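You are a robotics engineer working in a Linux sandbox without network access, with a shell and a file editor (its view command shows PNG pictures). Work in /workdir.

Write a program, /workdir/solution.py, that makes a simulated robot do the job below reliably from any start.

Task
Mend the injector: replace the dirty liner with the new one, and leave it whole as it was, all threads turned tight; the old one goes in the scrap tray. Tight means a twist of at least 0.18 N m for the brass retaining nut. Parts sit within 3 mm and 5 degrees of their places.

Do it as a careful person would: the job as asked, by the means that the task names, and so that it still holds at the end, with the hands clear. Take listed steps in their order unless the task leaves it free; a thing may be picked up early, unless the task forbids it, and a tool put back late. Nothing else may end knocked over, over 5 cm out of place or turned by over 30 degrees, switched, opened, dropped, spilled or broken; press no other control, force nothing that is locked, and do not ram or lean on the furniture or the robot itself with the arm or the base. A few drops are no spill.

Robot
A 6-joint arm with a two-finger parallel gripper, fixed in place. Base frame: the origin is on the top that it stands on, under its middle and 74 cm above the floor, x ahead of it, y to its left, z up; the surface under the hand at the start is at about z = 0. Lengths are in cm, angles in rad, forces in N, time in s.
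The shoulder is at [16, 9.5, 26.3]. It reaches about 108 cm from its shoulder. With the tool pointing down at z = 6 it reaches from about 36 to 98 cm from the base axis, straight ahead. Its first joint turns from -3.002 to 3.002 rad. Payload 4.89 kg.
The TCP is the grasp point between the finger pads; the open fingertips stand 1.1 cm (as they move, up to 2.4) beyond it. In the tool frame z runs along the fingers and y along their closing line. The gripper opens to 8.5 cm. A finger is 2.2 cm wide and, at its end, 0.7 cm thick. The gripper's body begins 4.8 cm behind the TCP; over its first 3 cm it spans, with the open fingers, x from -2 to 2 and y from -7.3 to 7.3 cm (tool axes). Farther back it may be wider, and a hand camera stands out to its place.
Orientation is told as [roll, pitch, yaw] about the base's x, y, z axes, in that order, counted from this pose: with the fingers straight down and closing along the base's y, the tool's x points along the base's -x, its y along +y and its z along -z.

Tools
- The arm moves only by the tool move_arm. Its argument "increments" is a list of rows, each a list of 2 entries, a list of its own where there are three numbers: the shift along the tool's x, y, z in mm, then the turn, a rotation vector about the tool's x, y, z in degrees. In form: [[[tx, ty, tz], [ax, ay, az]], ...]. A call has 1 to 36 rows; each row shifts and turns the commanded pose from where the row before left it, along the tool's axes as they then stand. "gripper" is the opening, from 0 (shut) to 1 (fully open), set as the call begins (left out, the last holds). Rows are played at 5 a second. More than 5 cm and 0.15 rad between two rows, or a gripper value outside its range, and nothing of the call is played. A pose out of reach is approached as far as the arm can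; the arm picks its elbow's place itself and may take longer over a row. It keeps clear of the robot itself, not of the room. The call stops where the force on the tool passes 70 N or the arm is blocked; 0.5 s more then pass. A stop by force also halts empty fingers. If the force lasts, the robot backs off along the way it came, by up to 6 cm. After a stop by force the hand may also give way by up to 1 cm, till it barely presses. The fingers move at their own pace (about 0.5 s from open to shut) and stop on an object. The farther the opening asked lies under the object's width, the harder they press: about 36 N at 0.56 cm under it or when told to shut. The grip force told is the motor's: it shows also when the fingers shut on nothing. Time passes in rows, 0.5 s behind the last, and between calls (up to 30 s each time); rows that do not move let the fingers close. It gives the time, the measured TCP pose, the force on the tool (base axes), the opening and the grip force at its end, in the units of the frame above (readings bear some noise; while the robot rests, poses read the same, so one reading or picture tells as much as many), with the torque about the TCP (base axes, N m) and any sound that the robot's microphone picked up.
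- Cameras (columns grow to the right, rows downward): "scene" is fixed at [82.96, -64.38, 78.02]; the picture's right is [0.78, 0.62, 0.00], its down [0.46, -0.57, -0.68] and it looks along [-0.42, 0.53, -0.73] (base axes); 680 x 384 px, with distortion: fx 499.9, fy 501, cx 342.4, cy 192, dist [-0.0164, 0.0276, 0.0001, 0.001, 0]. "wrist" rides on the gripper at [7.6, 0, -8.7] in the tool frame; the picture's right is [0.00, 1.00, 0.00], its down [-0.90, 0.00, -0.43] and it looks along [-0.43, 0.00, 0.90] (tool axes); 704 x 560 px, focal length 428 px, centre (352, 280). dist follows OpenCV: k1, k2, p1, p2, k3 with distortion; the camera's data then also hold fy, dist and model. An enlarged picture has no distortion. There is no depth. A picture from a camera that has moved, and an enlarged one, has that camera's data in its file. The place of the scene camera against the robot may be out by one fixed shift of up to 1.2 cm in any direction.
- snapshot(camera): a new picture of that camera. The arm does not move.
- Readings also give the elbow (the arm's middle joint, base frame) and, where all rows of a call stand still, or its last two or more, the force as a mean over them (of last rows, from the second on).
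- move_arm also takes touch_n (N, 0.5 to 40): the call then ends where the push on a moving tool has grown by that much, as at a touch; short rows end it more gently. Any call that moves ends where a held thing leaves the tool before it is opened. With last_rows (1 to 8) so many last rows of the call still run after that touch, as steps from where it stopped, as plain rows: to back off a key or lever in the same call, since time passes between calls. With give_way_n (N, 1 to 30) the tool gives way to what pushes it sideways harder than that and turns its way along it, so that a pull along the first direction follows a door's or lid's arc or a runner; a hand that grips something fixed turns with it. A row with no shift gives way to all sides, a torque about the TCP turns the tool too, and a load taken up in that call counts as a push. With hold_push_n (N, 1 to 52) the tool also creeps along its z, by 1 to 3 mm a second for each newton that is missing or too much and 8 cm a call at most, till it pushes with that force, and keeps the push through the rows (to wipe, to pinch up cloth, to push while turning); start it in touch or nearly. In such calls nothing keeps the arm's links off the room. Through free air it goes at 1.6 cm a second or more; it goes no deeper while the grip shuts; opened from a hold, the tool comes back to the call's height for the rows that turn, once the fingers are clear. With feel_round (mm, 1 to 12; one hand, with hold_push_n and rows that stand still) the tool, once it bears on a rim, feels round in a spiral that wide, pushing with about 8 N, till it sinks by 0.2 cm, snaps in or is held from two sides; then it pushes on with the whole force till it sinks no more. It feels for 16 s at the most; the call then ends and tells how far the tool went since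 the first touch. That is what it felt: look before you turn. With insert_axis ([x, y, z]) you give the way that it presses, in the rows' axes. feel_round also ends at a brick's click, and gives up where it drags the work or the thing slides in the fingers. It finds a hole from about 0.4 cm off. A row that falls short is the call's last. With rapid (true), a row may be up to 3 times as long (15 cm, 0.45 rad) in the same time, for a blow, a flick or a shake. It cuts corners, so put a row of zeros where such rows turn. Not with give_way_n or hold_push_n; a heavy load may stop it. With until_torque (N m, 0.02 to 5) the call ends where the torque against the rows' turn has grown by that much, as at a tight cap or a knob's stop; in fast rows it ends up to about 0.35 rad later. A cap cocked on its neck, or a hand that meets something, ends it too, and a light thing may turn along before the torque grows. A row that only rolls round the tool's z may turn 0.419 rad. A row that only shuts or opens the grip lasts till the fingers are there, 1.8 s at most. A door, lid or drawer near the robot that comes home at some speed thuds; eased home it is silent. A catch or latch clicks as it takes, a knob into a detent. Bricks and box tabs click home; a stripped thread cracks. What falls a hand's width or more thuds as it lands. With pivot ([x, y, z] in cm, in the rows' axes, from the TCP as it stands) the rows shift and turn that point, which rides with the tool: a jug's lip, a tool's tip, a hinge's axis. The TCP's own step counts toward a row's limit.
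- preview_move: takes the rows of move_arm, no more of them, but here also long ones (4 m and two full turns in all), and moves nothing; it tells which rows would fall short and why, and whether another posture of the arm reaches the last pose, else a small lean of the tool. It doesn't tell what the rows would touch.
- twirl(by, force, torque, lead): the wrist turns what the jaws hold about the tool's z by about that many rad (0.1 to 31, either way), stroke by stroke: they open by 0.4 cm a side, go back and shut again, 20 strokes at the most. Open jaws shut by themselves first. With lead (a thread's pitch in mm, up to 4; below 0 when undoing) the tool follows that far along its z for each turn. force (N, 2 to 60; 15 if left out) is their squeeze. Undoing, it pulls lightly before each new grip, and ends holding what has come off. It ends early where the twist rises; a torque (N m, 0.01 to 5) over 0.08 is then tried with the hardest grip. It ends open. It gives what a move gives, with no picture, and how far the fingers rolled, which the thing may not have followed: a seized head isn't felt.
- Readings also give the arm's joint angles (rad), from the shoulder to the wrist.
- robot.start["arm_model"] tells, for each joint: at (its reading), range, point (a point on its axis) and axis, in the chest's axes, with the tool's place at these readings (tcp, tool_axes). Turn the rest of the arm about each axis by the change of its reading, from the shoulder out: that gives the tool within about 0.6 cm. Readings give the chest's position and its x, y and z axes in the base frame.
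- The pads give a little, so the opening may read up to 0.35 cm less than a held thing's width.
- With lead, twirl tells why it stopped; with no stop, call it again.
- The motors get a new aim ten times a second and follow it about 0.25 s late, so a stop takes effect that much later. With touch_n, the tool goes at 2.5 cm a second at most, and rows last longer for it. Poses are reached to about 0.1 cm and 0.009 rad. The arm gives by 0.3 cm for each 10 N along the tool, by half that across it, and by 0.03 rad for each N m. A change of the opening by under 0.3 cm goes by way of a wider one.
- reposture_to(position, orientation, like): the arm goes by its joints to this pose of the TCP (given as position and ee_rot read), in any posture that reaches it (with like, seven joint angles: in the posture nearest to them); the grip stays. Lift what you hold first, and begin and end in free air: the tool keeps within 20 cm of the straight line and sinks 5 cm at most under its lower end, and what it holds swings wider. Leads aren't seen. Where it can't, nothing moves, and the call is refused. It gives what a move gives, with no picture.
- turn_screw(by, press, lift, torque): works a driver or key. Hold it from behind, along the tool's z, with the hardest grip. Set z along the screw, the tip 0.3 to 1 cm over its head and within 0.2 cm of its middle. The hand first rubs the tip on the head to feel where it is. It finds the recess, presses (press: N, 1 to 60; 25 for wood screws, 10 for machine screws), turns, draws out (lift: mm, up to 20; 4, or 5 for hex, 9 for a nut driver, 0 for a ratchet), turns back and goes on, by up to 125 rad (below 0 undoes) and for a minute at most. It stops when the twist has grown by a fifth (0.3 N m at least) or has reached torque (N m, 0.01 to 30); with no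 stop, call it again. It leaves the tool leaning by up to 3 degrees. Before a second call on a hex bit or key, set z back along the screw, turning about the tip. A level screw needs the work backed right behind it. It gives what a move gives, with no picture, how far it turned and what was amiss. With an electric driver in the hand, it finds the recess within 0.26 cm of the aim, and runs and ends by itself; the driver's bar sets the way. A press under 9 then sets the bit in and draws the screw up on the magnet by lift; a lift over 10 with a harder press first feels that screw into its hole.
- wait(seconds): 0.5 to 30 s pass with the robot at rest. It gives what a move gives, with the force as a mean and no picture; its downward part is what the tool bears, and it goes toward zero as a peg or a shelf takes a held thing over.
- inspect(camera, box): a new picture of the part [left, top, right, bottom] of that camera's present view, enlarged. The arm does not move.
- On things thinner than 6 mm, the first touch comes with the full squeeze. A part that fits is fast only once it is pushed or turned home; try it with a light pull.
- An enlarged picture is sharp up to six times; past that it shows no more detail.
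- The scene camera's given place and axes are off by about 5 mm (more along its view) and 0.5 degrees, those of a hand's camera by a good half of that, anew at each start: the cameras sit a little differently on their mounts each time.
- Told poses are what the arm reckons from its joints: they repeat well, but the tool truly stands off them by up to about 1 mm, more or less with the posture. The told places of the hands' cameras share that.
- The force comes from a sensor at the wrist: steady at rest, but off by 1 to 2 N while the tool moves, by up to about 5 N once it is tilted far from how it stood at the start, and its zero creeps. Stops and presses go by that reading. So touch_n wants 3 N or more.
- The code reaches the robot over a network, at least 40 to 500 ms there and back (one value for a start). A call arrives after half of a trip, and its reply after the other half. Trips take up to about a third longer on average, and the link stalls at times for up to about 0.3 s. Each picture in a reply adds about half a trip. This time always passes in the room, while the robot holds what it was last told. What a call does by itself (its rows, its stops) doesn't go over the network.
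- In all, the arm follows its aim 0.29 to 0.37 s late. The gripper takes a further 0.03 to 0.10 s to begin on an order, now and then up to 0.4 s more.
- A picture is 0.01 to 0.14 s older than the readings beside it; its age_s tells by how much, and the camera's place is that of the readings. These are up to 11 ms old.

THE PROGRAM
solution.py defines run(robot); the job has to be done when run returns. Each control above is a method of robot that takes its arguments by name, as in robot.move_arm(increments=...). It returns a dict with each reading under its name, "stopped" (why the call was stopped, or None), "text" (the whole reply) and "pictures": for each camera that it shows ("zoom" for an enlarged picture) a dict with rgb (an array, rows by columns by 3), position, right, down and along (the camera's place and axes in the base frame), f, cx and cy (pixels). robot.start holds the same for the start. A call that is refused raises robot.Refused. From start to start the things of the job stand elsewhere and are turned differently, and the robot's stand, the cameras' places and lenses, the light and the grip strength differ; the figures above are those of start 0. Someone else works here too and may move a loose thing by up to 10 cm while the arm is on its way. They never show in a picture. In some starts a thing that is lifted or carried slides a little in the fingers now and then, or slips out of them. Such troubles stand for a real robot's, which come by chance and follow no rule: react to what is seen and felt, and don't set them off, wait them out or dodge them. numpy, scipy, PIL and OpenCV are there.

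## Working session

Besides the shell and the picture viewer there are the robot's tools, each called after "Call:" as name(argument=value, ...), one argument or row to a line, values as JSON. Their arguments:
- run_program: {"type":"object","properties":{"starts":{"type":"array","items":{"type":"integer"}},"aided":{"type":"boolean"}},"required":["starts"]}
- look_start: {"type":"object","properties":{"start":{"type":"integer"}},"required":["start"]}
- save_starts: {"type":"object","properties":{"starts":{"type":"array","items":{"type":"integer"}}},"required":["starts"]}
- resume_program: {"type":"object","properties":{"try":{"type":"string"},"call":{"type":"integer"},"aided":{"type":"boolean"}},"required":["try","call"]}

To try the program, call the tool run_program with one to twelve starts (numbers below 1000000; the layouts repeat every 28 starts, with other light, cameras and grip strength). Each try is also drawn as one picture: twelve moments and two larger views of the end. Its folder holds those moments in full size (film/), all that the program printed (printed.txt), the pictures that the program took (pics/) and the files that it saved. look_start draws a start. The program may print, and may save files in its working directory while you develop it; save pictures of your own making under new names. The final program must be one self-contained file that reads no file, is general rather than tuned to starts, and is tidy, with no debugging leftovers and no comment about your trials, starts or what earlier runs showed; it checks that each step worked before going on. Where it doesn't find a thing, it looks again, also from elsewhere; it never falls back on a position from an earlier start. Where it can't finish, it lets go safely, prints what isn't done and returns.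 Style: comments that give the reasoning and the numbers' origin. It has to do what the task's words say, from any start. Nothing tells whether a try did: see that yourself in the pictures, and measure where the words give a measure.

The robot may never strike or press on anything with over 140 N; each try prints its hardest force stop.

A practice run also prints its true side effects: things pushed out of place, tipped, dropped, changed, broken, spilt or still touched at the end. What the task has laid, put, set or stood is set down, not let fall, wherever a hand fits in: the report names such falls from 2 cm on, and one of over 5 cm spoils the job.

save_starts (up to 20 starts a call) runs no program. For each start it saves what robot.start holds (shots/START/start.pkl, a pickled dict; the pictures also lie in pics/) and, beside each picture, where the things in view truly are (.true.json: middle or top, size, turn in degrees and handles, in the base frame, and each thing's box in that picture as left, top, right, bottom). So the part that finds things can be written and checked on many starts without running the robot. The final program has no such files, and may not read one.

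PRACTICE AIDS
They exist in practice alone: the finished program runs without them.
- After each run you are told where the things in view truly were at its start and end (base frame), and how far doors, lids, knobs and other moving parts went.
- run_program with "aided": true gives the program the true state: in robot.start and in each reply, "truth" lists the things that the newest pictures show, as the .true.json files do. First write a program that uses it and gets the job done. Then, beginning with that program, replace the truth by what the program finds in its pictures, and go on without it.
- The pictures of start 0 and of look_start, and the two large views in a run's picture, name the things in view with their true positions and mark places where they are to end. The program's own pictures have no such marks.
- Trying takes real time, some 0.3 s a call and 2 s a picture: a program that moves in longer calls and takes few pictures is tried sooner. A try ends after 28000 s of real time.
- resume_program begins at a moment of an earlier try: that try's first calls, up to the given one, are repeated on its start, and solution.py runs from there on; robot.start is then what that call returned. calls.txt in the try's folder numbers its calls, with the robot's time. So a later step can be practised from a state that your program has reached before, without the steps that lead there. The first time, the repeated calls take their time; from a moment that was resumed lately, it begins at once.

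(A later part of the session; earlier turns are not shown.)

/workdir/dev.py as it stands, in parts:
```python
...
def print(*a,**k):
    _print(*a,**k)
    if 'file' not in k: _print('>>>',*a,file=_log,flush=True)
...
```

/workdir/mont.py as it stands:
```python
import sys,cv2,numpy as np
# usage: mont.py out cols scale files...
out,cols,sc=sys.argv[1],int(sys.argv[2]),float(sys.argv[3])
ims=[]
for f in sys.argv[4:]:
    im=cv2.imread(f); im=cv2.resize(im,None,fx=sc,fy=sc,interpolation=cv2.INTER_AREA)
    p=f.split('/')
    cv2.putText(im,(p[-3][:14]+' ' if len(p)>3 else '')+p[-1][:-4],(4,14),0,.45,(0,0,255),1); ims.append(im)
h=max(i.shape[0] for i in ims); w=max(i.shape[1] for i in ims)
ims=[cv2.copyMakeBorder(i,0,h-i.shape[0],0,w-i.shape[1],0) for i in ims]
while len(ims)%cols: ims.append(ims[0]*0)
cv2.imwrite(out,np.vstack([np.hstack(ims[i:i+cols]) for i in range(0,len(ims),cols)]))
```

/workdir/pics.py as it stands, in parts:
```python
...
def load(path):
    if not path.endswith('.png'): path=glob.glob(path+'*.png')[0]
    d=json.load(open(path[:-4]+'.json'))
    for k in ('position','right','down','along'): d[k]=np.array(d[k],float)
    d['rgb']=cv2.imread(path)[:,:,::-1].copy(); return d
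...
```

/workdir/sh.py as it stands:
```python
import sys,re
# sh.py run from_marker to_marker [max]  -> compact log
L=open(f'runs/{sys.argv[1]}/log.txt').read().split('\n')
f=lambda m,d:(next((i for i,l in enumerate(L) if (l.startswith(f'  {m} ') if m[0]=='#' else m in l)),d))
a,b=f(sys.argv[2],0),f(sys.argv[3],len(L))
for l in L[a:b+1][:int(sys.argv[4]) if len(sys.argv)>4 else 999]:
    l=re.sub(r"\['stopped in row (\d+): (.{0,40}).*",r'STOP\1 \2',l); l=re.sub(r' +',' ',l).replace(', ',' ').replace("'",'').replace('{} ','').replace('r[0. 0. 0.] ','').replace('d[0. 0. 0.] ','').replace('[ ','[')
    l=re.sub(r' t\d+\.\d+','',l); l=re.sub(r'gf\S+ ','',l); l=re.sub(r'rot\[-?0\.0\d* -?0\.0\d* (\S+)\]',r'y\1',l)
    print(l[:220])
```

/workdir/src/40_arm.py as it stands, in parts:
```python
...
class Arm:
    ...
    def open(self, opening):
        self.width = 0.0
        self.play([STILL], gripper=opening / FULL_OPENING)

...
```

Call:
run_program(
  starts=[20,21,22,23,27,31],
  aided=true,
)

```text
start 20: the program ran to its end; ended at 324 s after 284 calls; force stops 0; side effects: inj liner old was dropped, not set down; picture: runs/016_start20/film.png
truly, at the start (base frame, cm): new liner middle [67.0, -29.4, 4.9], turned 0.0 degrees; septum head middle [49.0, -29.0, 10.6], turned 0.0 degrees; green septum cap middle [49.0, -29.0, 12.3], turned 0.0 degrees; brass retaining nut middle [49.0, -29.0, 9.1], turned 0.0 degrees; inj scrap top [31.6, -25.7, 0.4], turned 29.0 degrees; teal t-shirt middle [30.9, 0.8, 5.4], its own corners (two of the hem, then the upper outer ends) [[22.7, 3.8, 0.6], [26.1, 2.0, 0.5], [23.2, -3.9, 3.0], [23.5, -3.9, 0.5]], the middle of its top edge [33.4, 1.2, 9.6], 11% lying open; white laundry tub middle [32.0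, 1.0, 3.8], turned 0.0 degrees; injector leaflet middle [72.2, -4.0, 13.3], turned 2.0 degrees
truly, at the end (base frame, cm): new liner middle [67.0, -29.4, 4.9], turned 0.0 degrees; septum head middle [39.0, -39.0, 1.8], turned -11.0 degrees; green septum cap middle [39.0, -39.0, 3.5], turned -11.0 degrees; brass retaining nut middle [49.5, -40.6, 0.8], turned 138.0 degrees; dirty liner middle [39.5, -30.5, 1.1], turned 68.0 degrees; inj scrap top [31.6, -25.7, 0.4], turned 29.0 degrees; injector stand middle [49.0, -29.0, 4.4], turned 0.0 degrees; scrap tray middle [31.6, -25.7, 1.2], turned 29.0 degrees; liner board middle [67.0, -30.0, 2.2], turned 0.0 degrees; teal t-shirt middle [30.9, 0.8, 5.4], its own corners (two of the hem, then the upper outer ends) [[22.7, 3.8, 0.6], [26.1, 2.0, 0.5], [23.2, -3.9, 3.0], [23.5, -3.9, 0.5]], the middle of its top edge [33.4, 1.2, 9.6], 11% lying open; injector leaflet middle [72.2, -4.0, 13.3], turned 2.0 degrees; white laundry tub middle [32.0, 1.0, 3.8], turned 0.0 degrees
While scrapping the dirty liner: the part slipped from the fingers.
While scrapping the dirty liner: the fingers shut to 0.0 cm, not on the dirty liner.
While scrapping the dirty liner: the fingers shut to 0.0 cm, not on the dirty liner.
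While scrapping the dirty liner: the fingers shut to 0.0 cm, not on the dirty liner.
Not done: scrapping the dirty liner, putting the new liner in, putting the head back, putting the nut back, tightening the nut

start 21: the program ran to its end; ended at 183 s after 139 calls; force stops 0; side effects: inj septum cap is still touched; picture: runs/016_start21/film.png
truly, at the start (base frame, cm): new liner middle [66.1, -29.2, 4.9], turned 5.0 degrees; septum head middle [49.0, -29.0, 10.6], turned 0.0 degrees; green septum cap middle [49.0, -29.0, 12.3], turned 0.0 degrees; brass retaining nut middle [49.0, -29.0, 9.1], turned 0.0 degrees; inj scrap top [25.7, -24.9, 0.4], turned 14.0 degrees; injector stand middle [49.0, -29.0, 4.4], turned 0.0 degrees
truly, at the end (base frame, cm): new liner middle [66.1, -29.2, 4.9], turned 5.0 degrees; septum head middle [35.8, -34.6, 9.5], turned -13.0 degrees; green septum cap middle [35.8, -34.6, 11.2], turned -13.0 degrees; brass retaining nut middle [49.5, -40.5, 0.8], turned 150.0 degrees; inj scrap top [25.7, -24.9, 0.4], turned 14.0 degrees; injector stand middle [49.0, -29.0, 4.4], turned 0.0 degrees; scrap tray middle [25.7, -24.9, 1.2], turned 14.0 degrees; liner board middle [66.2, -29.8, 2.2], turned 5.0 degrees; teal t-shirt middle [30.9, 0.8, 5.4], its own corners (two of the hem, then the upper outer ends) [[22.7, 3.8, 0.6], [26.1, 2.0, 0.5], [23.2, -3.9, 3.0], [23.5, -3.9, 0.5]], the middle of its top edge [33.4, 1.2, 9.6], 11% lying open; white laundry tub middle [32.0, 1.0, 3.8], turned 0.0 degrees
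While taking the head off: the hand did not get to [ 36.  -34.4   4.3].
While taking the head off: the hand did not get to [ 36.  -34.4   4.3].
While taking the head off: the hand did not get to [ 36.  -34.4   4.3].
While taking the head off: the hand met something on its way down.
Not done: taking the head off, scrapping the dirty liner, putting the new liner in, putting the head back, putting the nut back, tightening the nut

start 22: the program ran to its end; ended at 454 s after 297 calls; force stops 0; side effects: none; picture: runs/016_start22/film.png
truly, at the start (base frame, cm): new liner middle [67.9, -19.2, 4.9], turned 1.0 degrees; septum head middle [49.0, -19.0, 10.6], turned 0.0 degrees; green septum cap middle [49.0, -19.0, 12.3], turned 0.0 degrees; brass retaining nut middle [49.0, -19.0, 9.1], turned 0.0 degrees; inj scrap top [27.4, -17.6, 0.4], turned -7.0 degrees; injector leaflet middle [68.2, 4.1, 13.3], turned -14.0 degrees; injector stand middle [49.0, -19.0, 4.4], turned 0.0 degrees; teal t-shirt middle [30.9, 10.8, 5.4], its own corners (two of the hem, then the upper outer ends) [[22.7, 13.8, 0.6], [26.1, 12.0, 0.5], [23.2, 6.1, 3.0], [23.5, 6.1, 0.5]], the middle of its top edge [33.4, 11.2, 9.6], 11% lying open; liner board middle [67.9, -19.8, 2.2], turned 1.0 degrees; white laundry tub middle [32.0, 11.0, 3.8], turned 0.0 degrees; scrap tray middle [27.4, -17.6, 1.2], turned -7.0 degrees
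truly, at the end (base frame, cm): new liner middle [67.9, -19.2, 4.9], turned 1.0 degrees; septum head middle [39.1, -29.0, 1.8], turned -18.0 degrees; green septum cap middle [39.1, -29.0, 3.5], turned -18.0 degrees; brass retaining nut middle [49.6, -30.5, 0.8], turned 142.0 degrees; dirty liner middle [62.5, -5.3, 0.4], turned -111.0 degrees; inj scrap top [27.4, -17.6, 0.4], turned -7.0 degrees; injector leaflet middle [68.2, 4.1, 13.3], turned -14.0 degrees; injector stand middle [49.0, -19.0, 4.4], turned 0.0 degrees; liner board middle [67.9, -19.8, 2.2], turned 1.0 degrees; teal t-shirt middle [30.9, 10.8, 5.4], its own corners (two of the hem, then the upper outer ends) [[22.7, 13.8, 0.6], [26.1, 12.0, 0.5], [23.2, 6.1, 3.0], [23.5, 6.1, 0.5]], the middle of its top edge [33.4, 11.2, 9.6], 11% lying open; white laundry tub middle [32.0, 11.0, 3.8], turned 0.0 degrees
While scrapping the dirty liner: the part slipped from the fingers.
While scrapping the dirty liner: the fingers shut to 0.96 cm, not on the dirty liner.
While scrapping the dirty liner: the fingers shut to 0.0 cm, not on the dirty liner.
While scrapping the dirty liner: there is no clear way for the hand.
Not done: scrapping the dirty liner, putting the new liner in, putting the head back, putting the nut back, tightening the nut

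start 23: the program ran to its end; ended at 360 s after 295 calls; force stops 0; side effects: inj liner old was dropped, not set down; picture: runs/016_start23/film.png
truly, at the start (base frame, cm): new liner middle [66.1, -29.5, 4.9], turned -1.0 degrees; septum head middle [49.0, -29.0, 10.6], turned 0.0 degrees; green septum cap middle [49.0, -29.0, 12.3], turned 0.0 degrees; brass retaining nut middle [49.0, -29.0, 9.1], turned 0.0 degrees; inj scrap top [30.5, -23.7, 0.4], turned 5.0 degrees; injector stand middle [49.0, -29.0, 4.4], turned 0.0 degrees; liner board middle [66.1, -30.1, 2.2], turned -1.0 degrees; injector leaflet middle [71.2, 0.5, 13.3], turned 0.0 degrees; scrap tray middle [30.5, -23.7, 1.2], turned 5.0 degrees; teal t-shirt middle [30.9, 0.8, 5.4], its own corners (two of the hem, then the upper outer ends) [[22.7, 3.8, 0.6], [26.1, 2.0, 0.5], [23.2, -4.0, 3.0], [23.5, -3.9, 0.5]], the middle of its top edge [33.4, 1.2, 9.6], 11% lying open
truly, at the end (base frame, cm): new liner middle [66.1, -29.5, 4.9], turned -1.0 degrees; septum head middle [36.0, -34.6, 1.8], turned -16.0 degrees; green septum cap middle [36.0, -34.6, 3.5], turned -16.0 degrees; brass retaining nut middle [49.5, -40.6, 0.8], turned 142.0 degrees; dirty liner middle [37.9, -32.8, 0.4], turned -145.0 degrees; inj scrap top [30.5, -23.7, 0.4], turned 5.0 degrees; injector stand middle [49.0, -29.0, 4.4], turned 0.0 degrees; scrap tray middle [30.5, -23.7, 1.2], turned 5.0 degrees; liner board middle [66.1, -30.1, 2.2], turned -1.0 degrees
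While scrapping the dirty liner: the part slipped from the fingers.
While scrapping the dirty liner: the fingers shut to 0.95 cm, not on the dirty liner.
While scrapping the dirty liner: the fingers shut to 0.0 cm, not on the dirty liner.
While scrapping the dirty liner: the fingers shut to 0.95 cm, not on the dirty liner.
Not done: scrapping the dirty liner, putting the new liner in, putting the head back, putting the nut back, tightening the nut

start 27: the program ran to its end; ended at 397 s after 273 calls; force stops 0; side effects: none; picture: runs/016_start27/film.png
truly, at the start (base frame, cm): new liner middle [36.2, -20.6, 4.9], turned 177.0 degrees; septum head middle [51.0, -21.0, 10.6], turned -180.0 degrees; green septum cap middle [51.0, -21.0, 12.3], turned -180.0 degrees; brass retaining nut middle [51.0, -21.0, 9.1], turned -180.0 degrees; inj scrap top [73.0, -23.0, 0.4], turned 175.0 degrees; injector stand middle [51.0, -21.0, 4.4], turned 180.0 degrees; liner board middle [36.3, -20.0, 2.2], turned 177.0 degrees; injector leaflet middle [30.1, -43.7, 13.3], turned 173.0 degrees
truly, at the end (base frame, cm): septum head middle [50.9, -21.1, 10.6], turned 180.0 degrees; green septum cap middle [50.9, -21.1, 12.3], turned 180.0 degrees; brass retaining nut middle [50.9, -21.0, 9.1], turned -163.0 degrees; dirty liner middle [72.7, -23.2, 0.8], turned -93.0 degrees; inj scrap top [73.5, -23.1, 0.4], turned 175.0 degrees; injector stand middle [50.9, -21.0, 4.4], turned -180.0 degrees; liner board middle [36.3, -20.0, 2.2], turned 177.0 degrees; scrap tray middle [73.5, -23.1, 1.2], turned 175.0 degrees; injector leaflet middle [30.1, -43.7, 13.3], turned 173.0 degrees; teal t-shirt middle [69.1, -50.8, 5.4], its own corners (two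 of the hem, then the upper outer ends) [[77.3, -53.8, 0.6], [73.9, -52.0, 0.5], [76.8, -46.1, 3.0], [76.5, -46.1, 0.5]], the middle of its top edge [66.6, -51.2, 9.6], 11% lying open; white laundry tub middle [68.0, -51.0, 3.8], turned 180.0 degrees
The nut is tight at 0.43 N m.
The injector is mended.

start 31: the program ran to its end; ended at 358 s after 321 calls; force stops 0; side effects: inj liner old was dropped, not set down; picture: runs/016_start31/film.png
truly, at the start (base frame, cm): new liner middle [24.4, 62.0, 4.9], turned 90.0 degrees; septum head middle [24.0, 44.0, 10.6], turned 90.0 degrees; green septum cap middle [24.0, 44.0, 12.3], turned 90.0 degrees; brass retaining nut middle [24.0, 44.0, 9.1], turned 90.0 degrees; inj scrap top [20.4, 23.8, 0.4], turned 116.0 degrees
truly, at the end (base frame, cm): new liner middle [24.4, 62.0, 4.9], turned 90.0 degrees; septum head middle [33.5, 34.0, 1.8], turned 79.0 degrees; green septum cap middle [33.5, 34.0, 3.5], turned 79.0 degrees; brass retaining nut middle [34.9, 44.6, 0.8], turned -133.0 degrees; dirty liner middle [21.7, 34.0, 0.4], turned 101.0 degrees; inj scrap top [20.4, 23.8, 0.4], turned 116.0 degrees; injector stand middle [24.0, 43.9, 4.4], turned 90.0 degrees; scrap tray middle [20.4, 23.8, 1.2], turned 116.0 degrees; liner board middle [25.0, 62.0, 2.2], turned 90.0 degrees; injector leaflet middle [1.5, 65.7, 13.3], turned 90.0 degrees; teal t-shirt middle [-5.8, 25.9, 5.4], its own corners (two of the hem, then the upper outer ends) [[-8.8, 17.7, 0.6], [-7.0, 21.1, 0.5], [-1.1, 18.2, 3.0], [-1.1, 18.5, 0.5]], the middle of its top edge [-6.2, 28.4, 9.6], 11% lying open; white laundry tub middle [-6.0, 27.0, 3.8], turned 90.0 degrees
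While scrapping the dirty liner: the part slipped from the fingers.
While scrapping the dirty liner: the fingers met something beside the dirty liner.
While scrapping the dirty liner: the fingers met something beside the dirty liner.
While scrapping the dirty liner: the fingers met something beside the dirty liner.
Not done: scrapping the dirty liner, putting the new liner in, putting the head back, putting the nut back, tightening the nut
```

```bash
cd /workdir && grep -H 'PLAN\|DROP' runs/016_*/log.txt | cut -c6-170; python3 sh.py 016_start21 '=== remove_nut' zzz | tail -48 | head -34 | cut -c1-200; grep -m2 'stopped in row' runs/016_start21/log.txt | tail -1 | cut -c150-
```

```text
016_start20/log.txt:PLAN [np.str_('scrap_liner'), np.str_('remove_head'), np.str_('refit_nut')]
016_start20/log.txt:DROP dirty liner [ 40.83 -29.66  19.13]
016_start21/log.txt:PLAN [np.str_('remove_head'), np.str_('insert_liner'), np.str_('scrap_liner')]
016_start22/log.txt:PLAN [np.str_('remove_nut'), np.str_('scrap_liner'), np.str_('refit_nut')]
016_start22/log.txt:DROP dirty liner [ 48.55 -19.46  19.11]
016_start23/log.txt:PLAN [np.str_('insert_liner'), np.str_('remove_head'), np.str_('scrap_liner')]
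016_start23/log.txt:DROP dirty liner [ 36.68 -27.81  19.07]
016_start27/log.txt:PLAN [np.str_('remove_nut'), np.str_('refit_head'), np.str_('remove_head')]
016_start31/log.txt:PLAN [np.str_('remove_head'), np.str_('scrap_liner'), np.str_('insert_liner')]
016_start31/log.txt:DROP dirty liner [23.45 39.23 19.08]
 #97 n3 d[0.3 0. 91.5] {touch_n: 10.0} p[35.97 -34.46 5.9] y1.126 F[0.8 -0.6 0.7] Tz0.01 gap1.68 j6 -2.283 
 #98 inspect
 fit septum head Pose([36.16 -34.13 2.45],[-0.02 -0.03 1. ],0.23) guess [36.01 -34.44 2.58] TRUE septum head [35.9 -34.7 1.8] tilt 1 yaw -14.0
see_grasp septum head [-0.363 -0.009 3.451] [0.033 -0. -0.999] 0.23
 #99 n2 p[35.97 -34.46 5.9] y1.126 F[0.75 -0.35 0.66] Tz0.01 gap1.68 j6 -2.283 
check_grasp -> None septum head grasp [-0.018 0. 3.32 ] [-0.003 0. -1. ]
 #100 n1 d[0. 0. 15.] r[0. -0. 0.] p[36.02 -34.47 5.87] y1.126 F[-3.9 9.3 42.5] Tz-0.01 gap1.68 j6 -2.281 
>>> While taking the head off: the hand did not get to [36. -34.4 4.3].
 #101 n3 d[-0.2 -0.8 -91.1] {touch_n: 10.0} p[36.03 -34.46 13.47] y1.126 F[0.1 0.3 -0.4] Tz-0.02 gap1.68 j6 -2.283 
 #104 n1 d[-0. 0.4 -15. ] r[-0. 0. -0.] p[36.01 -34.47 14.94] y1.126 F[0.2 0.0 -0.2] Tz-0.02 gap1.68 j6 -2.278 
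 #105 snapshot
 #107 n3 d[0.3 0. 91.5] {touch_n: 10.0} p[35.98 -34.5 5.88] y1.126 F[-0.2 0.0 2.1] Tz0.01 gap1.68 j6 -2.278 
 #108 inspect
 fit septum head Pose([36.16 -34.13 2.45],[-0.01 -0.03 1. ],0.23) guess [35.98 -34.47 2.56] TRUE septum head [35.8 -34.7 1.8] tilt 2 yaw -14.0
see_grasp septum head [-0.4 -0.02 3.426] [0.032 0. -0.999] 0.23
 #109 n2 p[35.98 -34.5 5.89] y1.126 F[-0.25 -0.05 1.99] Tz0.01 gap1.68 j6 -2.278 
check_grasp -> None septum head grasp [-0.018 0. 3.32 ] [-0.003 0. -1. ]
 #110 n1 d[0. 0. 15.] p[35.98 -34.51 5.86] y1.126 F[-4.6 9.8 42.7] Tz-0.01 gap1.68 j6 -2.278 
>>> While taking the head off: the hand did not get to [36. -34.4 4.3].
 #111 n3 d[0. 0.5 -91.2] {touch_n: 10.0} p[35.95 -34.47 13.46] y1.126 F[0.2 -0.1 -0.3] Tz-0.01 gap1.68 j6 -2.278 
 #114 n1 d[-0.4 -0.1 -15.1] r[0. 0. -0.] p[35.94 -34.44 15.0] y1.134 F[0.0 0.1 -0.1] Tz-0.02 gap1.68 j6 -2.286 
 #115 snapshot
 #117 n3 d[0.3 0. 91.5] {touch_n: 10.0} p[35.96 -34.45 5.86] y1.134 F[-0.1 0.5 0.8] Tz0.01 gap1.68 j6 -2.286 STOP3 the force on the tool changed by as much
 #118 n2 p[35.96 -34.45 5.86] y1.134 F[-0.17 0.27 0.73] Tz0.01 gap1.68 j6 -2.286 
>>> While taking the head off: the hand met something on its way down.
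 #119 n3 d[-0.3 0. -91.1] {touch_n: 10.0} p[35.97 -34.44 14.99] y1.134 F[-0.4 -0.2 -0.3] Tz-0.01 gap1.68 j6 -2.286 
 #122 n1 d[0. -0. 0.] r[-0. -0. -0.] p[35.97 -34.43 14.97] y1.134 F[-0.1 -0.3 -0.1] Tz0.0 gap1.68 j6 -2.286 
 #123 snapshot
 #125 n3 d[0.3 0. 91.5] {touch_n: 10.0} p[36.0 -34.47 5.86] y1.134 F[0.1 -0.1 0.7] Tz0.02 gap1.68 j6 -2.286 
 #126 inspect
 fit septum head Pose([36.19 -34.12 2.45],[-0.01 -0.02 1. ],0.23) guess [36.01 -34.46 2.54] TRUE septum head [35.9 -34.7 1.8] tilt 1 yaw -14.0
see_grasp septum head [-0.409 -0.02 3.408] [0.03 0. -1. ] 0.23
 #127 n2 p[36.0 -34.47 5.86] y1.134 F[-0.07 0.04 1.01] Tz0.01 gap1.68 j6 -2.286 
check_grasp -> None septum head grasp [-0.018 0. 3.32 ] [-0.003 0. -1. ]
34.5 j6 -2.286 ['stopped in row 3: the force on the tool changed by as much as was asked; the commanded pose now lies on the ro']
```

View /workdir/runs/016_start21/film.png

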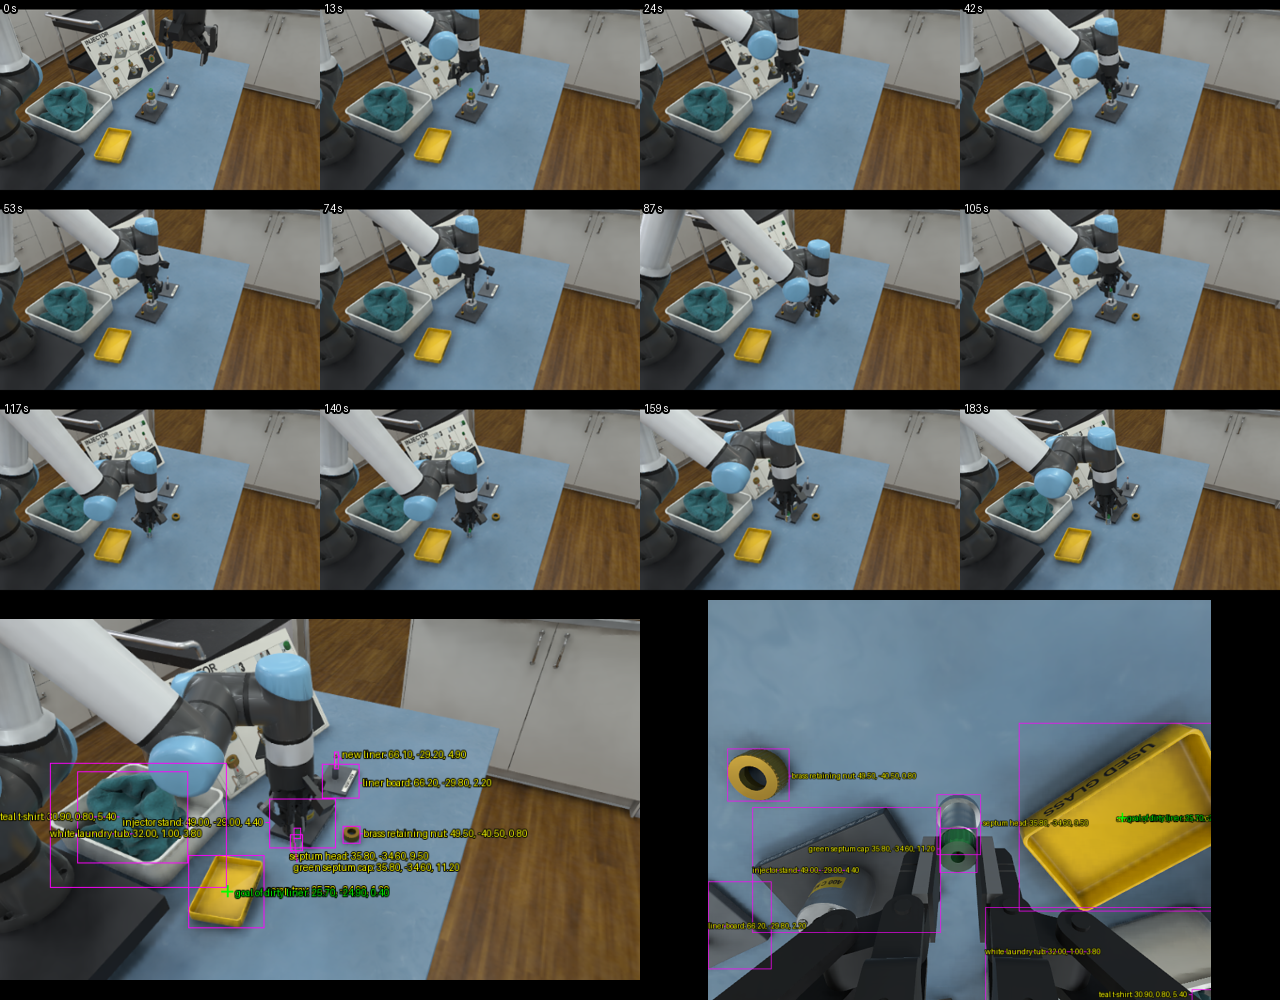

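```bash
cd /workdir && python3 sh.py 016_start21 '=== remove_nut' '#97' | cut -c1-200; ls runs/016_start21/pics/*.png | tail -12 | tr '\n' ' '; python3 mont.py my/m.jpg 4 0.5 $(ls runs/016_start21/pics/*.png | tail -10 | head -4)
```

```text
=== remove_nut -> None 
 #67 n3 d[-0.5 0. -91. ] p[49.51 -40.41 16.07] y1.295 F[-0.1 -0.3 -0.2] Tz-0.02 gap5.12 j6 -2.272 
 #68 n3 d[-110.8 31.7 -7.6] r[-0. 0. -7.] {gripper: 0.4} p[48.92 -28.89 16.84] y1.419 F[-0.1 -0.4 0.9] Tz0.0 gap3.45 j6 -2.274 
 #69 inspect
 fit septum head Pose([48.98 -28.82 8.8 ],[0. 0. 1.],0.57) guess [48.97 -28.88 8.8 ] TRUE septum head [49.0 -28.9 10.6] tilt 0 yaw 0.0
 #70 n1 d[-0.8 0. 0. ] {gripper: 0.4} p[48.92 -28.82 16.82] y1.419 F[-0.1 -0.8 1.0] Tz0.0 gap3.45 j6 -2.274 
 #71 n10 d[0. 0. 47.5] {touch_n: 6} p[48.91 -28.81 12.14] y1.419 F[0.1 -0.3 1.3] Tz0.02 gap3.45 j6 -2.274 
 #72 n1 d[0. -0.5 0. ] p[49.01 -28.78 12.14] y1.419 F[0.2 -0.4 0.9] Tz0.01 gap3.45 j6 -2.272 
 #73 n1 d[0.3 0.1 0. ] p[48.97 -28.9 12.13] y1.419 F[-0.1 0.5 1.1] Tz0.01 gap3.45 j6 -2.274 
 #74 n1 d[-0.6 -0. 0. ] p[49.02 -28.75 12.12] y1.419 F[0.2 0.0 0.2] Tz0.0 gap3.45 j6 -2.272 
 #75 n1 d[0.5 0.2 0. ] p[48.92 -28.82 12.13] y1.419 F[-0.1 0.1 0.9] Tz0.0 gap3.45 j6 -2.274 
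 #76 n1 d[-0.1 -0.4 0. ] p[49.06 -28.85 12.14] y1.419 F[-0.3 -0.2 0.4] Tz0.0 gap3.45 j6 -2.272 
 #77 n1 d[-0.1 0.6 0. ] p[48.91 -28.83 12.11] y1.419 F[-0.4 -0.5 0.5] Tz-0.01 gap3.45 j6 -2.274 
 #78 n2 {gripper: 0.0} p[48.92 -28.84 12.12] y1.419 F[0.06 -0.22 0.83] Tz0.0 gap1.76 j6 -2.274 
grip -> None septum head grasp [-0.018 0. 3.32 ] [-0.003 0. -1. ]
 #79 inspect
 fit septum head Pose([48.95 -28.73 8.77],[-0. -0.02 1. ],0.51) guess [48.93 -28.81 8.8 ] TRUE septum head [48.9 -28.9 10.6] tilt 0 yaw 1.0
see_grasp septum head [-0.103 -0.006 3.354] [0.014 0. -1. ] 0.51
 #80 n5 d[0. 0. -21.5] {touch_n: 7} p[48.91 -28.8 14.3] y1.419 F[0.0 0.0 0.2] Tz-0.01 gap1.76 j6 -2.274 
 #83 n1 d[0. 0. -7.2] p[48.89 -28.79 14.98] y1.419 F[-0.2 -0.2 -0.7] Tz-0.02 gap1.76 j6 -2.274 
 #84 n4 d[87.7 110.6 -0.1] r[0. -0. 17.] p[35.96 -34.4 14.96] y1.124 F[-0.2 -0.1 0.1] Tz0.0 gap1.76 j6 -2.278 
 #85 snapshot
 #87 n3 d[0.3 0. 91.5] {touch_n: 10.0} p[35.99 -34.44 5.89] y1.126 F[0.3 -0.3 1.6] Tz0.01 gap1.68 j6 -2.278 
 #88 inspect
 fit septum head Pose([36.15 -34.12 2.51],[-0.01 -0.04 1. ],0.23) guess [35.99 -34.41 2.57] TRUE septum head [35.9 -34.7 1.8] tilt 0 yaw -14.0
see_grasp septum head [-0.343 -0.015 3.379] [0.036 -0. -0.999] 0.23
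 #89 n2 p[35.99 -34.44 5.89] y1.126 F[0.46 -0.57 1.75] Tz0.01 gap1.68 j6 -2.278 
check_grasp -> None septum head grasp [-0.018 0. 3.32 ] [-0.003 0. -1. ]
 #90 n1 d[0. 0. 15.] p[36.01 -34.46 5.87] y1.126 F[-3.8 9.5 42.9] Tz-0.01 gap1.68 j6 -2.276 
>>> While taking the head off: the hand did not get to [36. -34.4 4.3].
 #91 n3 d[0. 0.5 -91.1] {touch_n: 10.0} p[35.92 -34.42 13.43] y1.126 F[0.2 -0.4 -0.5] Tz-0.02 gap1.68 j6 -2.279 
 #94 n1 d[-0.1 -0.6 -15.4] r[0. 0. -0.] p[35.92 -34.49 15.01] y1.126 F[0.0 0.2 -0.1] Tz-0.02 gap1.68 j6 -2.283 
 #95 snapshot
 #97 n3 d[0.3 0. 91.5] {touch_n: 10.0} p[35.97 -34.46 5.9] y1.126 F[0.8 -0.6 0.7] Tz0.01 gap1.68 j6 -2.283 
runs/016_start21/pics/096_zoom.png runs/016_start21/pics/103_wrist.png runs/016_start21/pics/106_zoom.png runs/016_start21/pics/115_wrist.png runs/016_start21/pics/118_zoom.png runs/016_start21/pics/126_wrist.png runs/016_start21/pics/130_zoom.png runs/016_start21/pics/138_wrist.png runs/016_start21/pics/147_wrist.png runs/016_start21/pics/150_zoom.png runs/016_start21/pics/158_wrist.png runs/016_start21/pics/161_zoom.png 
```

View /workdir/my/m.jpg

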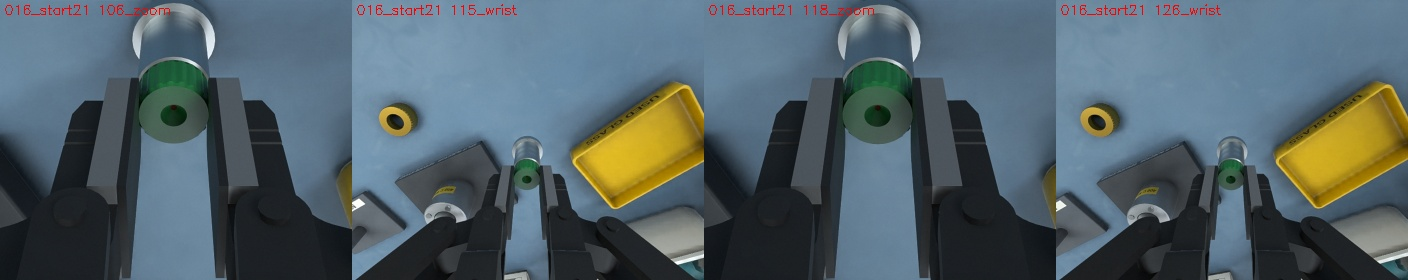

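```bash
cd /workdir && for s in 20 22 23 31; do echo "== $s"; sed -n '/^DROP/,$p' runs/016_start$s/log.txt | grep -E 'any_pose|candidates|>>>' | cut -c1-170 | head -12; done; python3 - <<'E'
import re,glob
out=[]
for s in (20,22,23,31):
    d=f'/workdir/runs/016_start{s}'; fs=sorted(glob.glob(d+'/pics/*.png'))[2:]; n=-1;k=0
    for l in open(d+'/log.txt'):
        if re.match(r'  #\d+ (inspect|snapshot)',l): n+=1
        if l.startswith('any_pose') and k<2: out+=fs[n-1:n+1]; k+=1
open('/workdir/my/l.txt','w').write(' '.join(out))
E
python3 mont.py my/m.jpg 4 0.45 $(cat my/l.txt)
```

```text
== 20
>>> While scrapping the dirty liner: the part slipped from the fingers.
candidates -> ([ 46.   -27.43   5.5 ]) 
candidates -> ([ 45.78 -27.54   6.12]) 
any_pose -> Pose([ 46.44 -28.     9.45],[-0.2   0.17 -0.97],0.36) TRUE dirty liner [39.5, -30.5, 1.1] tilt 78 yaw 68.0
candidates -> ([ 38.51 -30.62   0.97],[ 45.89 -27.61   6.17]) 
candidates -> ([ 45.67 -27.49   6.21]) 
any_pose -> Pose([ 46.17 -27.62   9.86],[-0.18  0.08 -0.98],0.34) TRUE dirty liner [39.5, -30.5, 1.1] tilt 78 yaw 68.0
>>> While scrapping the dirty liner: the fingers shut to 0.0 cm, not on the dirty liner.
candidates -> ([ 38.56 -30.64   0.96],[ 45.94 -27.58   6.02]) 
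candidates -> ([ 45.74 -27.51   6.14]) 
any_pose -> Pose([ 46.39 -27.96   9.12],[-0.21  0.15 -0.97],0.36) TRUE dirty liner [39.5, -30.5, 1.1] tilt 78 yaw 68.0
candidates -> ([ 38.53 -30.63   0.83],[ 45.89 -27.61   6.14]) 
== 22
>>> While scrapping the dirty liner: the part slipped from the fingers.
candidates -> ([ 53.31 -15.71   2.72]) 
candidates -> ([ 53.84 -15.07   0.97]) 
any_pose -> Pose([ 50.52 -13.15   1.65],[ 0.87 -0.49  0.  ],0.37) TRUE dirty liner [54.4, -15.4, 1.7] tilt 90 yaw -120.0
candidates -> ([ 53.68 -15.14   2.05]) 
candidates -> ([ 53.64 -15.04   1.13]) 
any_pose -> Pose([ 53.8  -15.23   4.74],[ 0.03  0.06 -1.  ],0.39) TRUE dirty liner [54.4, -15.4, 1.7] tilt 90 yaw -120.0
candidates -> ([ 53.75 -14.99   1.52],[ 52.26 -17.53   6.14]) 
candidates -> ([ 53.77 -15.04   1.34]) 
any_pose -> Pose([ 51.06 -13.44   1.87],[ 0.87 -0.5  -0.04],0.44) TRUE dirty liner [54.4, -15.4, 1.7] tilt 90 yaw -120.0
>>> While scrapping the dirty liner: the fingers shut to 0.96 cm, not on the dirty liner.
candidates -> ([ 53.71 -15.21   2.17]) 
== 23
>>> While scrapping the dirty liner: the part slipped from the fingers.
candidates -> ([ 37.56 -32.07   0.2 ],[ 45.58 -27.44   6.04]) 
candidates -> ([ 37.57 -32.08   0.1 ]) 
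any_pose -> Pose([ 35.14 -29.     0.23],[ 0.61 -0.79  0.04],0.39) TRUE dirty liner [38.1, -32.7, 0.4] tilt 88 yaw -143.0
candidates -> ([ 37.47 -32.14   0.69]) 
candidates -> ([ 37.61 -32.04   0.  ]) 
any_pose -> Pose([ 35.14 -28.96   0.17],[ 0.61 -0.79  0.06],0.36) TRUE dirty liner [38.1, -32.7, 0.4] tilt 88 yaw -143.0
>>> While scrapping the dirty liner: the fingers shut to 0.95 cm, not on the dirty liner.
candidates -> ([ 37.34 -32.22   0.8 ],[ 45.79 -27.41   5.91]) 
candidates -> ([ 37.51 -32.08   0.06]) 
any_pose -> Pose([ 39.72 -35.28   0.66],[-0.54  0.82 -0.19],0.35) TRUE dirty liner [38.0, -32.8, 0.4] tilt 88 yaw -144.0
candidates -> ([ 45.86 -27.51   6.  ]) 
== 31
>>> While scrapping the dirty liner: the part slipped from the fingers.
candidates -> ([21.84 34.08  0.12],[22.67 40.93  6.07]) 
candidates -> ([22.52 34.24 -0.02],[22.53 40.95  5.87]) 
any_pose -> Pose([21.63 41.36  1.95],[ 0.23 -0.05  0.97],0.28) TRUE dirty liner [21.7, 34.0, 0.4] tilt 88 yaw 101.0
candidates -> ([22.6  34.32  0.22]) 
any_pose -> Pose([18.55 33.46  0.51],[ 0.98  0.2  -0.03],0.34) TRUE dirty liner [21.7, 34.0, 0.4] tilt 88 yaw 101.0
candidates -> ([21.95 34.09  0.48],[22.21 41.31  4.89]) 
candidates -> ([22.58 34.35  0.09]) 
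any_pose -> Pose([26.51 35.17 -0.07],[-0.98 -0.2   0.03],0.34) TRUE dirty liner [21.7, 34.0, 0.4] tilt 88 yaw 101.0
>>> While scrapping the dirty liner: the fingers met something beside the dirty liner.
candidates -> ([21.93 34.1   0.22],[22.26 41.27  4.9 ]) 
candidates -> ([22.55 34.35  0.07]) 
```

View /workdir/my/m.jpg

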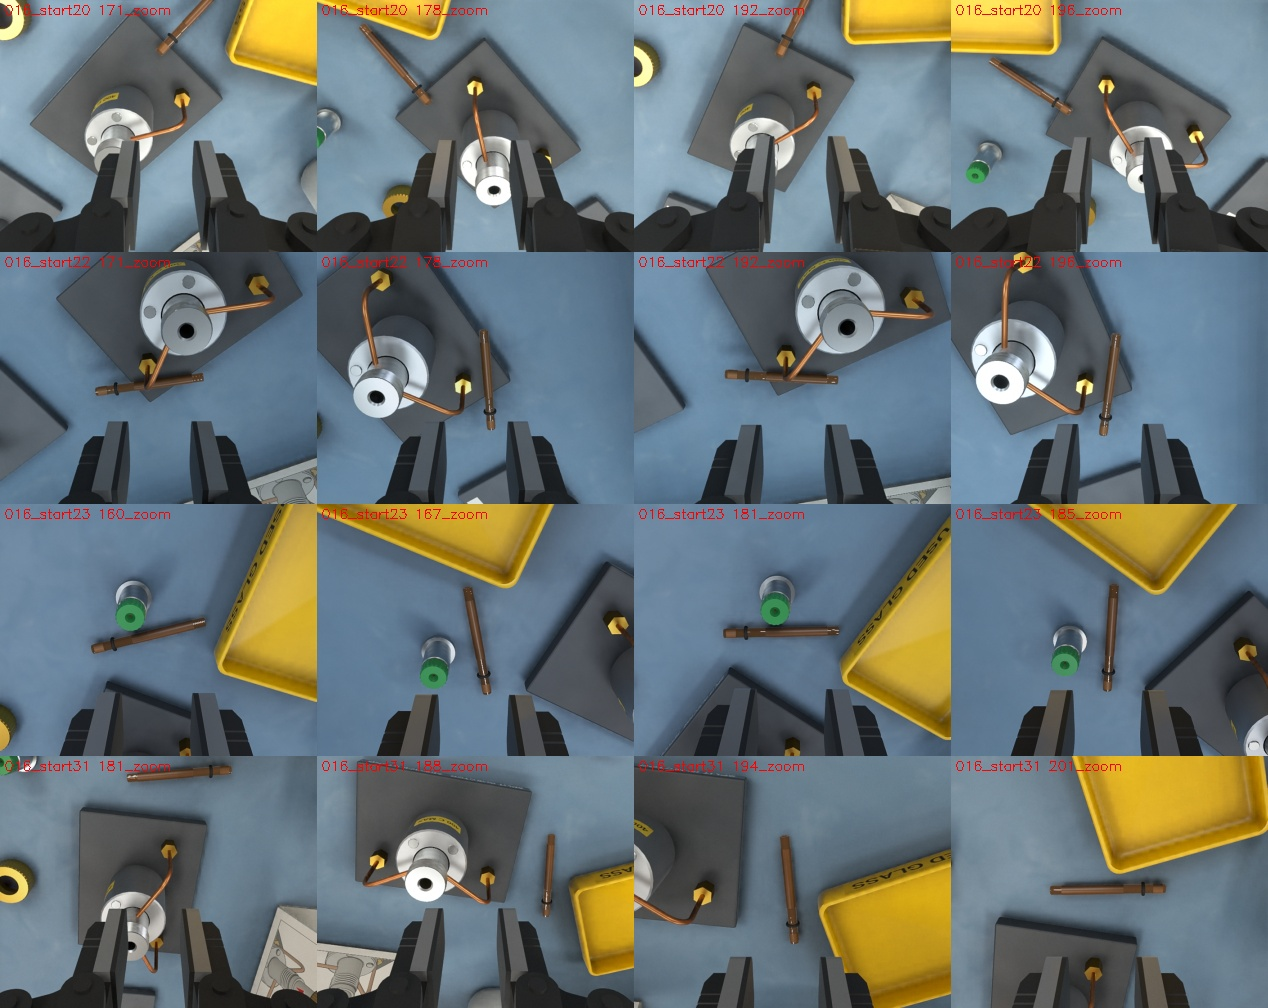

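```bash
cd /workdir && ls runs/016_start20/pics | tail -4; python3 -c "
import json,glob
f=sorted(glob.glob('shots/0/pics/*.true.json')+glob.glob('shots/0/*.true.json'))[0]
d=json.load(open(f)); print(json.dumps(d)[:900])"; grep -h 'sound\|thud\|left the\|heard' runs/016_*/log.txt | cut -c150-330 | head
```

```text
303_zoom.json
303_zoom.png
308_zoom.json
308_zoom.png
{"time_s": 0.0, "things": [{"name": "new liner", "centre": [67.0, -19.4, 4.9], "size": [1.0, 1.0, 7.8], "yaw": 0.0, "tilt": 0, "foot_top_z": [1.0, 8.9], "box": [429, 275, 436, 294]}, {"name": "septum head", "centre": [49.0, -19.0, 10.6], "size": [2.3, 2.3, 3.6], "yaw": 0.0, "tilt": 0, "foot_top_z": [8.8, 12.4], "box": [343, 210, 354, 221]}, {"name": "green septum cap", "centre": [49.0, -19.0, 12.3], "size": [1.7, 1.7, 1.0], "yaw": 0.0, "tilt": 0, "foot_top_z": [11.8, 12.8], "box": [343, 203, 353, 214]}, {"name": "brass retaining nut", "centre": [49.0, -19.0, 9.1], "size": [3.6, 3.6, 1.6], "yaw": 0.0, "tilt": 0, "foot_top_z": [8.3, 9.9], "box": [338, 211, 359, 231]}, {"name": "inj scrap", "top": [32.1, -19.4, 0.4], "size": [13.4, 9.4], "yaw": 10.0}, {"name": "injector stand", "centre": [49.0, -19.0, 4.4], "size": [13.0, 10.0, 8.8], "yaw": 0.0, "tilt": 0, "foot_top_z": [0.0, 8.8], "box": [
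0.0 j6 -0.967 ['heard: thud, thud']
j6 -2.396 ['heard: thud']
 j6 -0.271 ['heard: thud']
j6 -1.791 ['heard: thud']
```

```bash
cd /workdir && ls && wc -l src/*.py && cat build.sh
```

```text
build.sh
dev.py
drop.py
e1.py
e2.py
e3.py
e4.py
e5.py
e6.py
ed.py
mdbg.py
mock.py
mont.py
my
ov.py
ov2.py
pics
pics.py
plan.py
rep.sh
runs
sh.py
shots
slides.py
solution.py
src
src_v1
src_v2
start0
steps.py
t1.py
t2.py
t3.py
t4.py
t5.py
t6.py
t7.py
t8.py
t9.py
tw.py
xlib.py
   74 src/10_head.py
  109 src/20_shapes.py
  289 src/30_vision.py
  177 src/40_arm.py
  113 src/50_bench.py
  284 src/60_job.py
  514 src/70_job.py
 1560 total
cd /workdir; cat src/[0-9]*.py > solution.py; [ "$1" = final ] || cat dev.py $@ >> solution.py; python3 -c "import ast;ast.parse(open('solution.py').read())"; date
```

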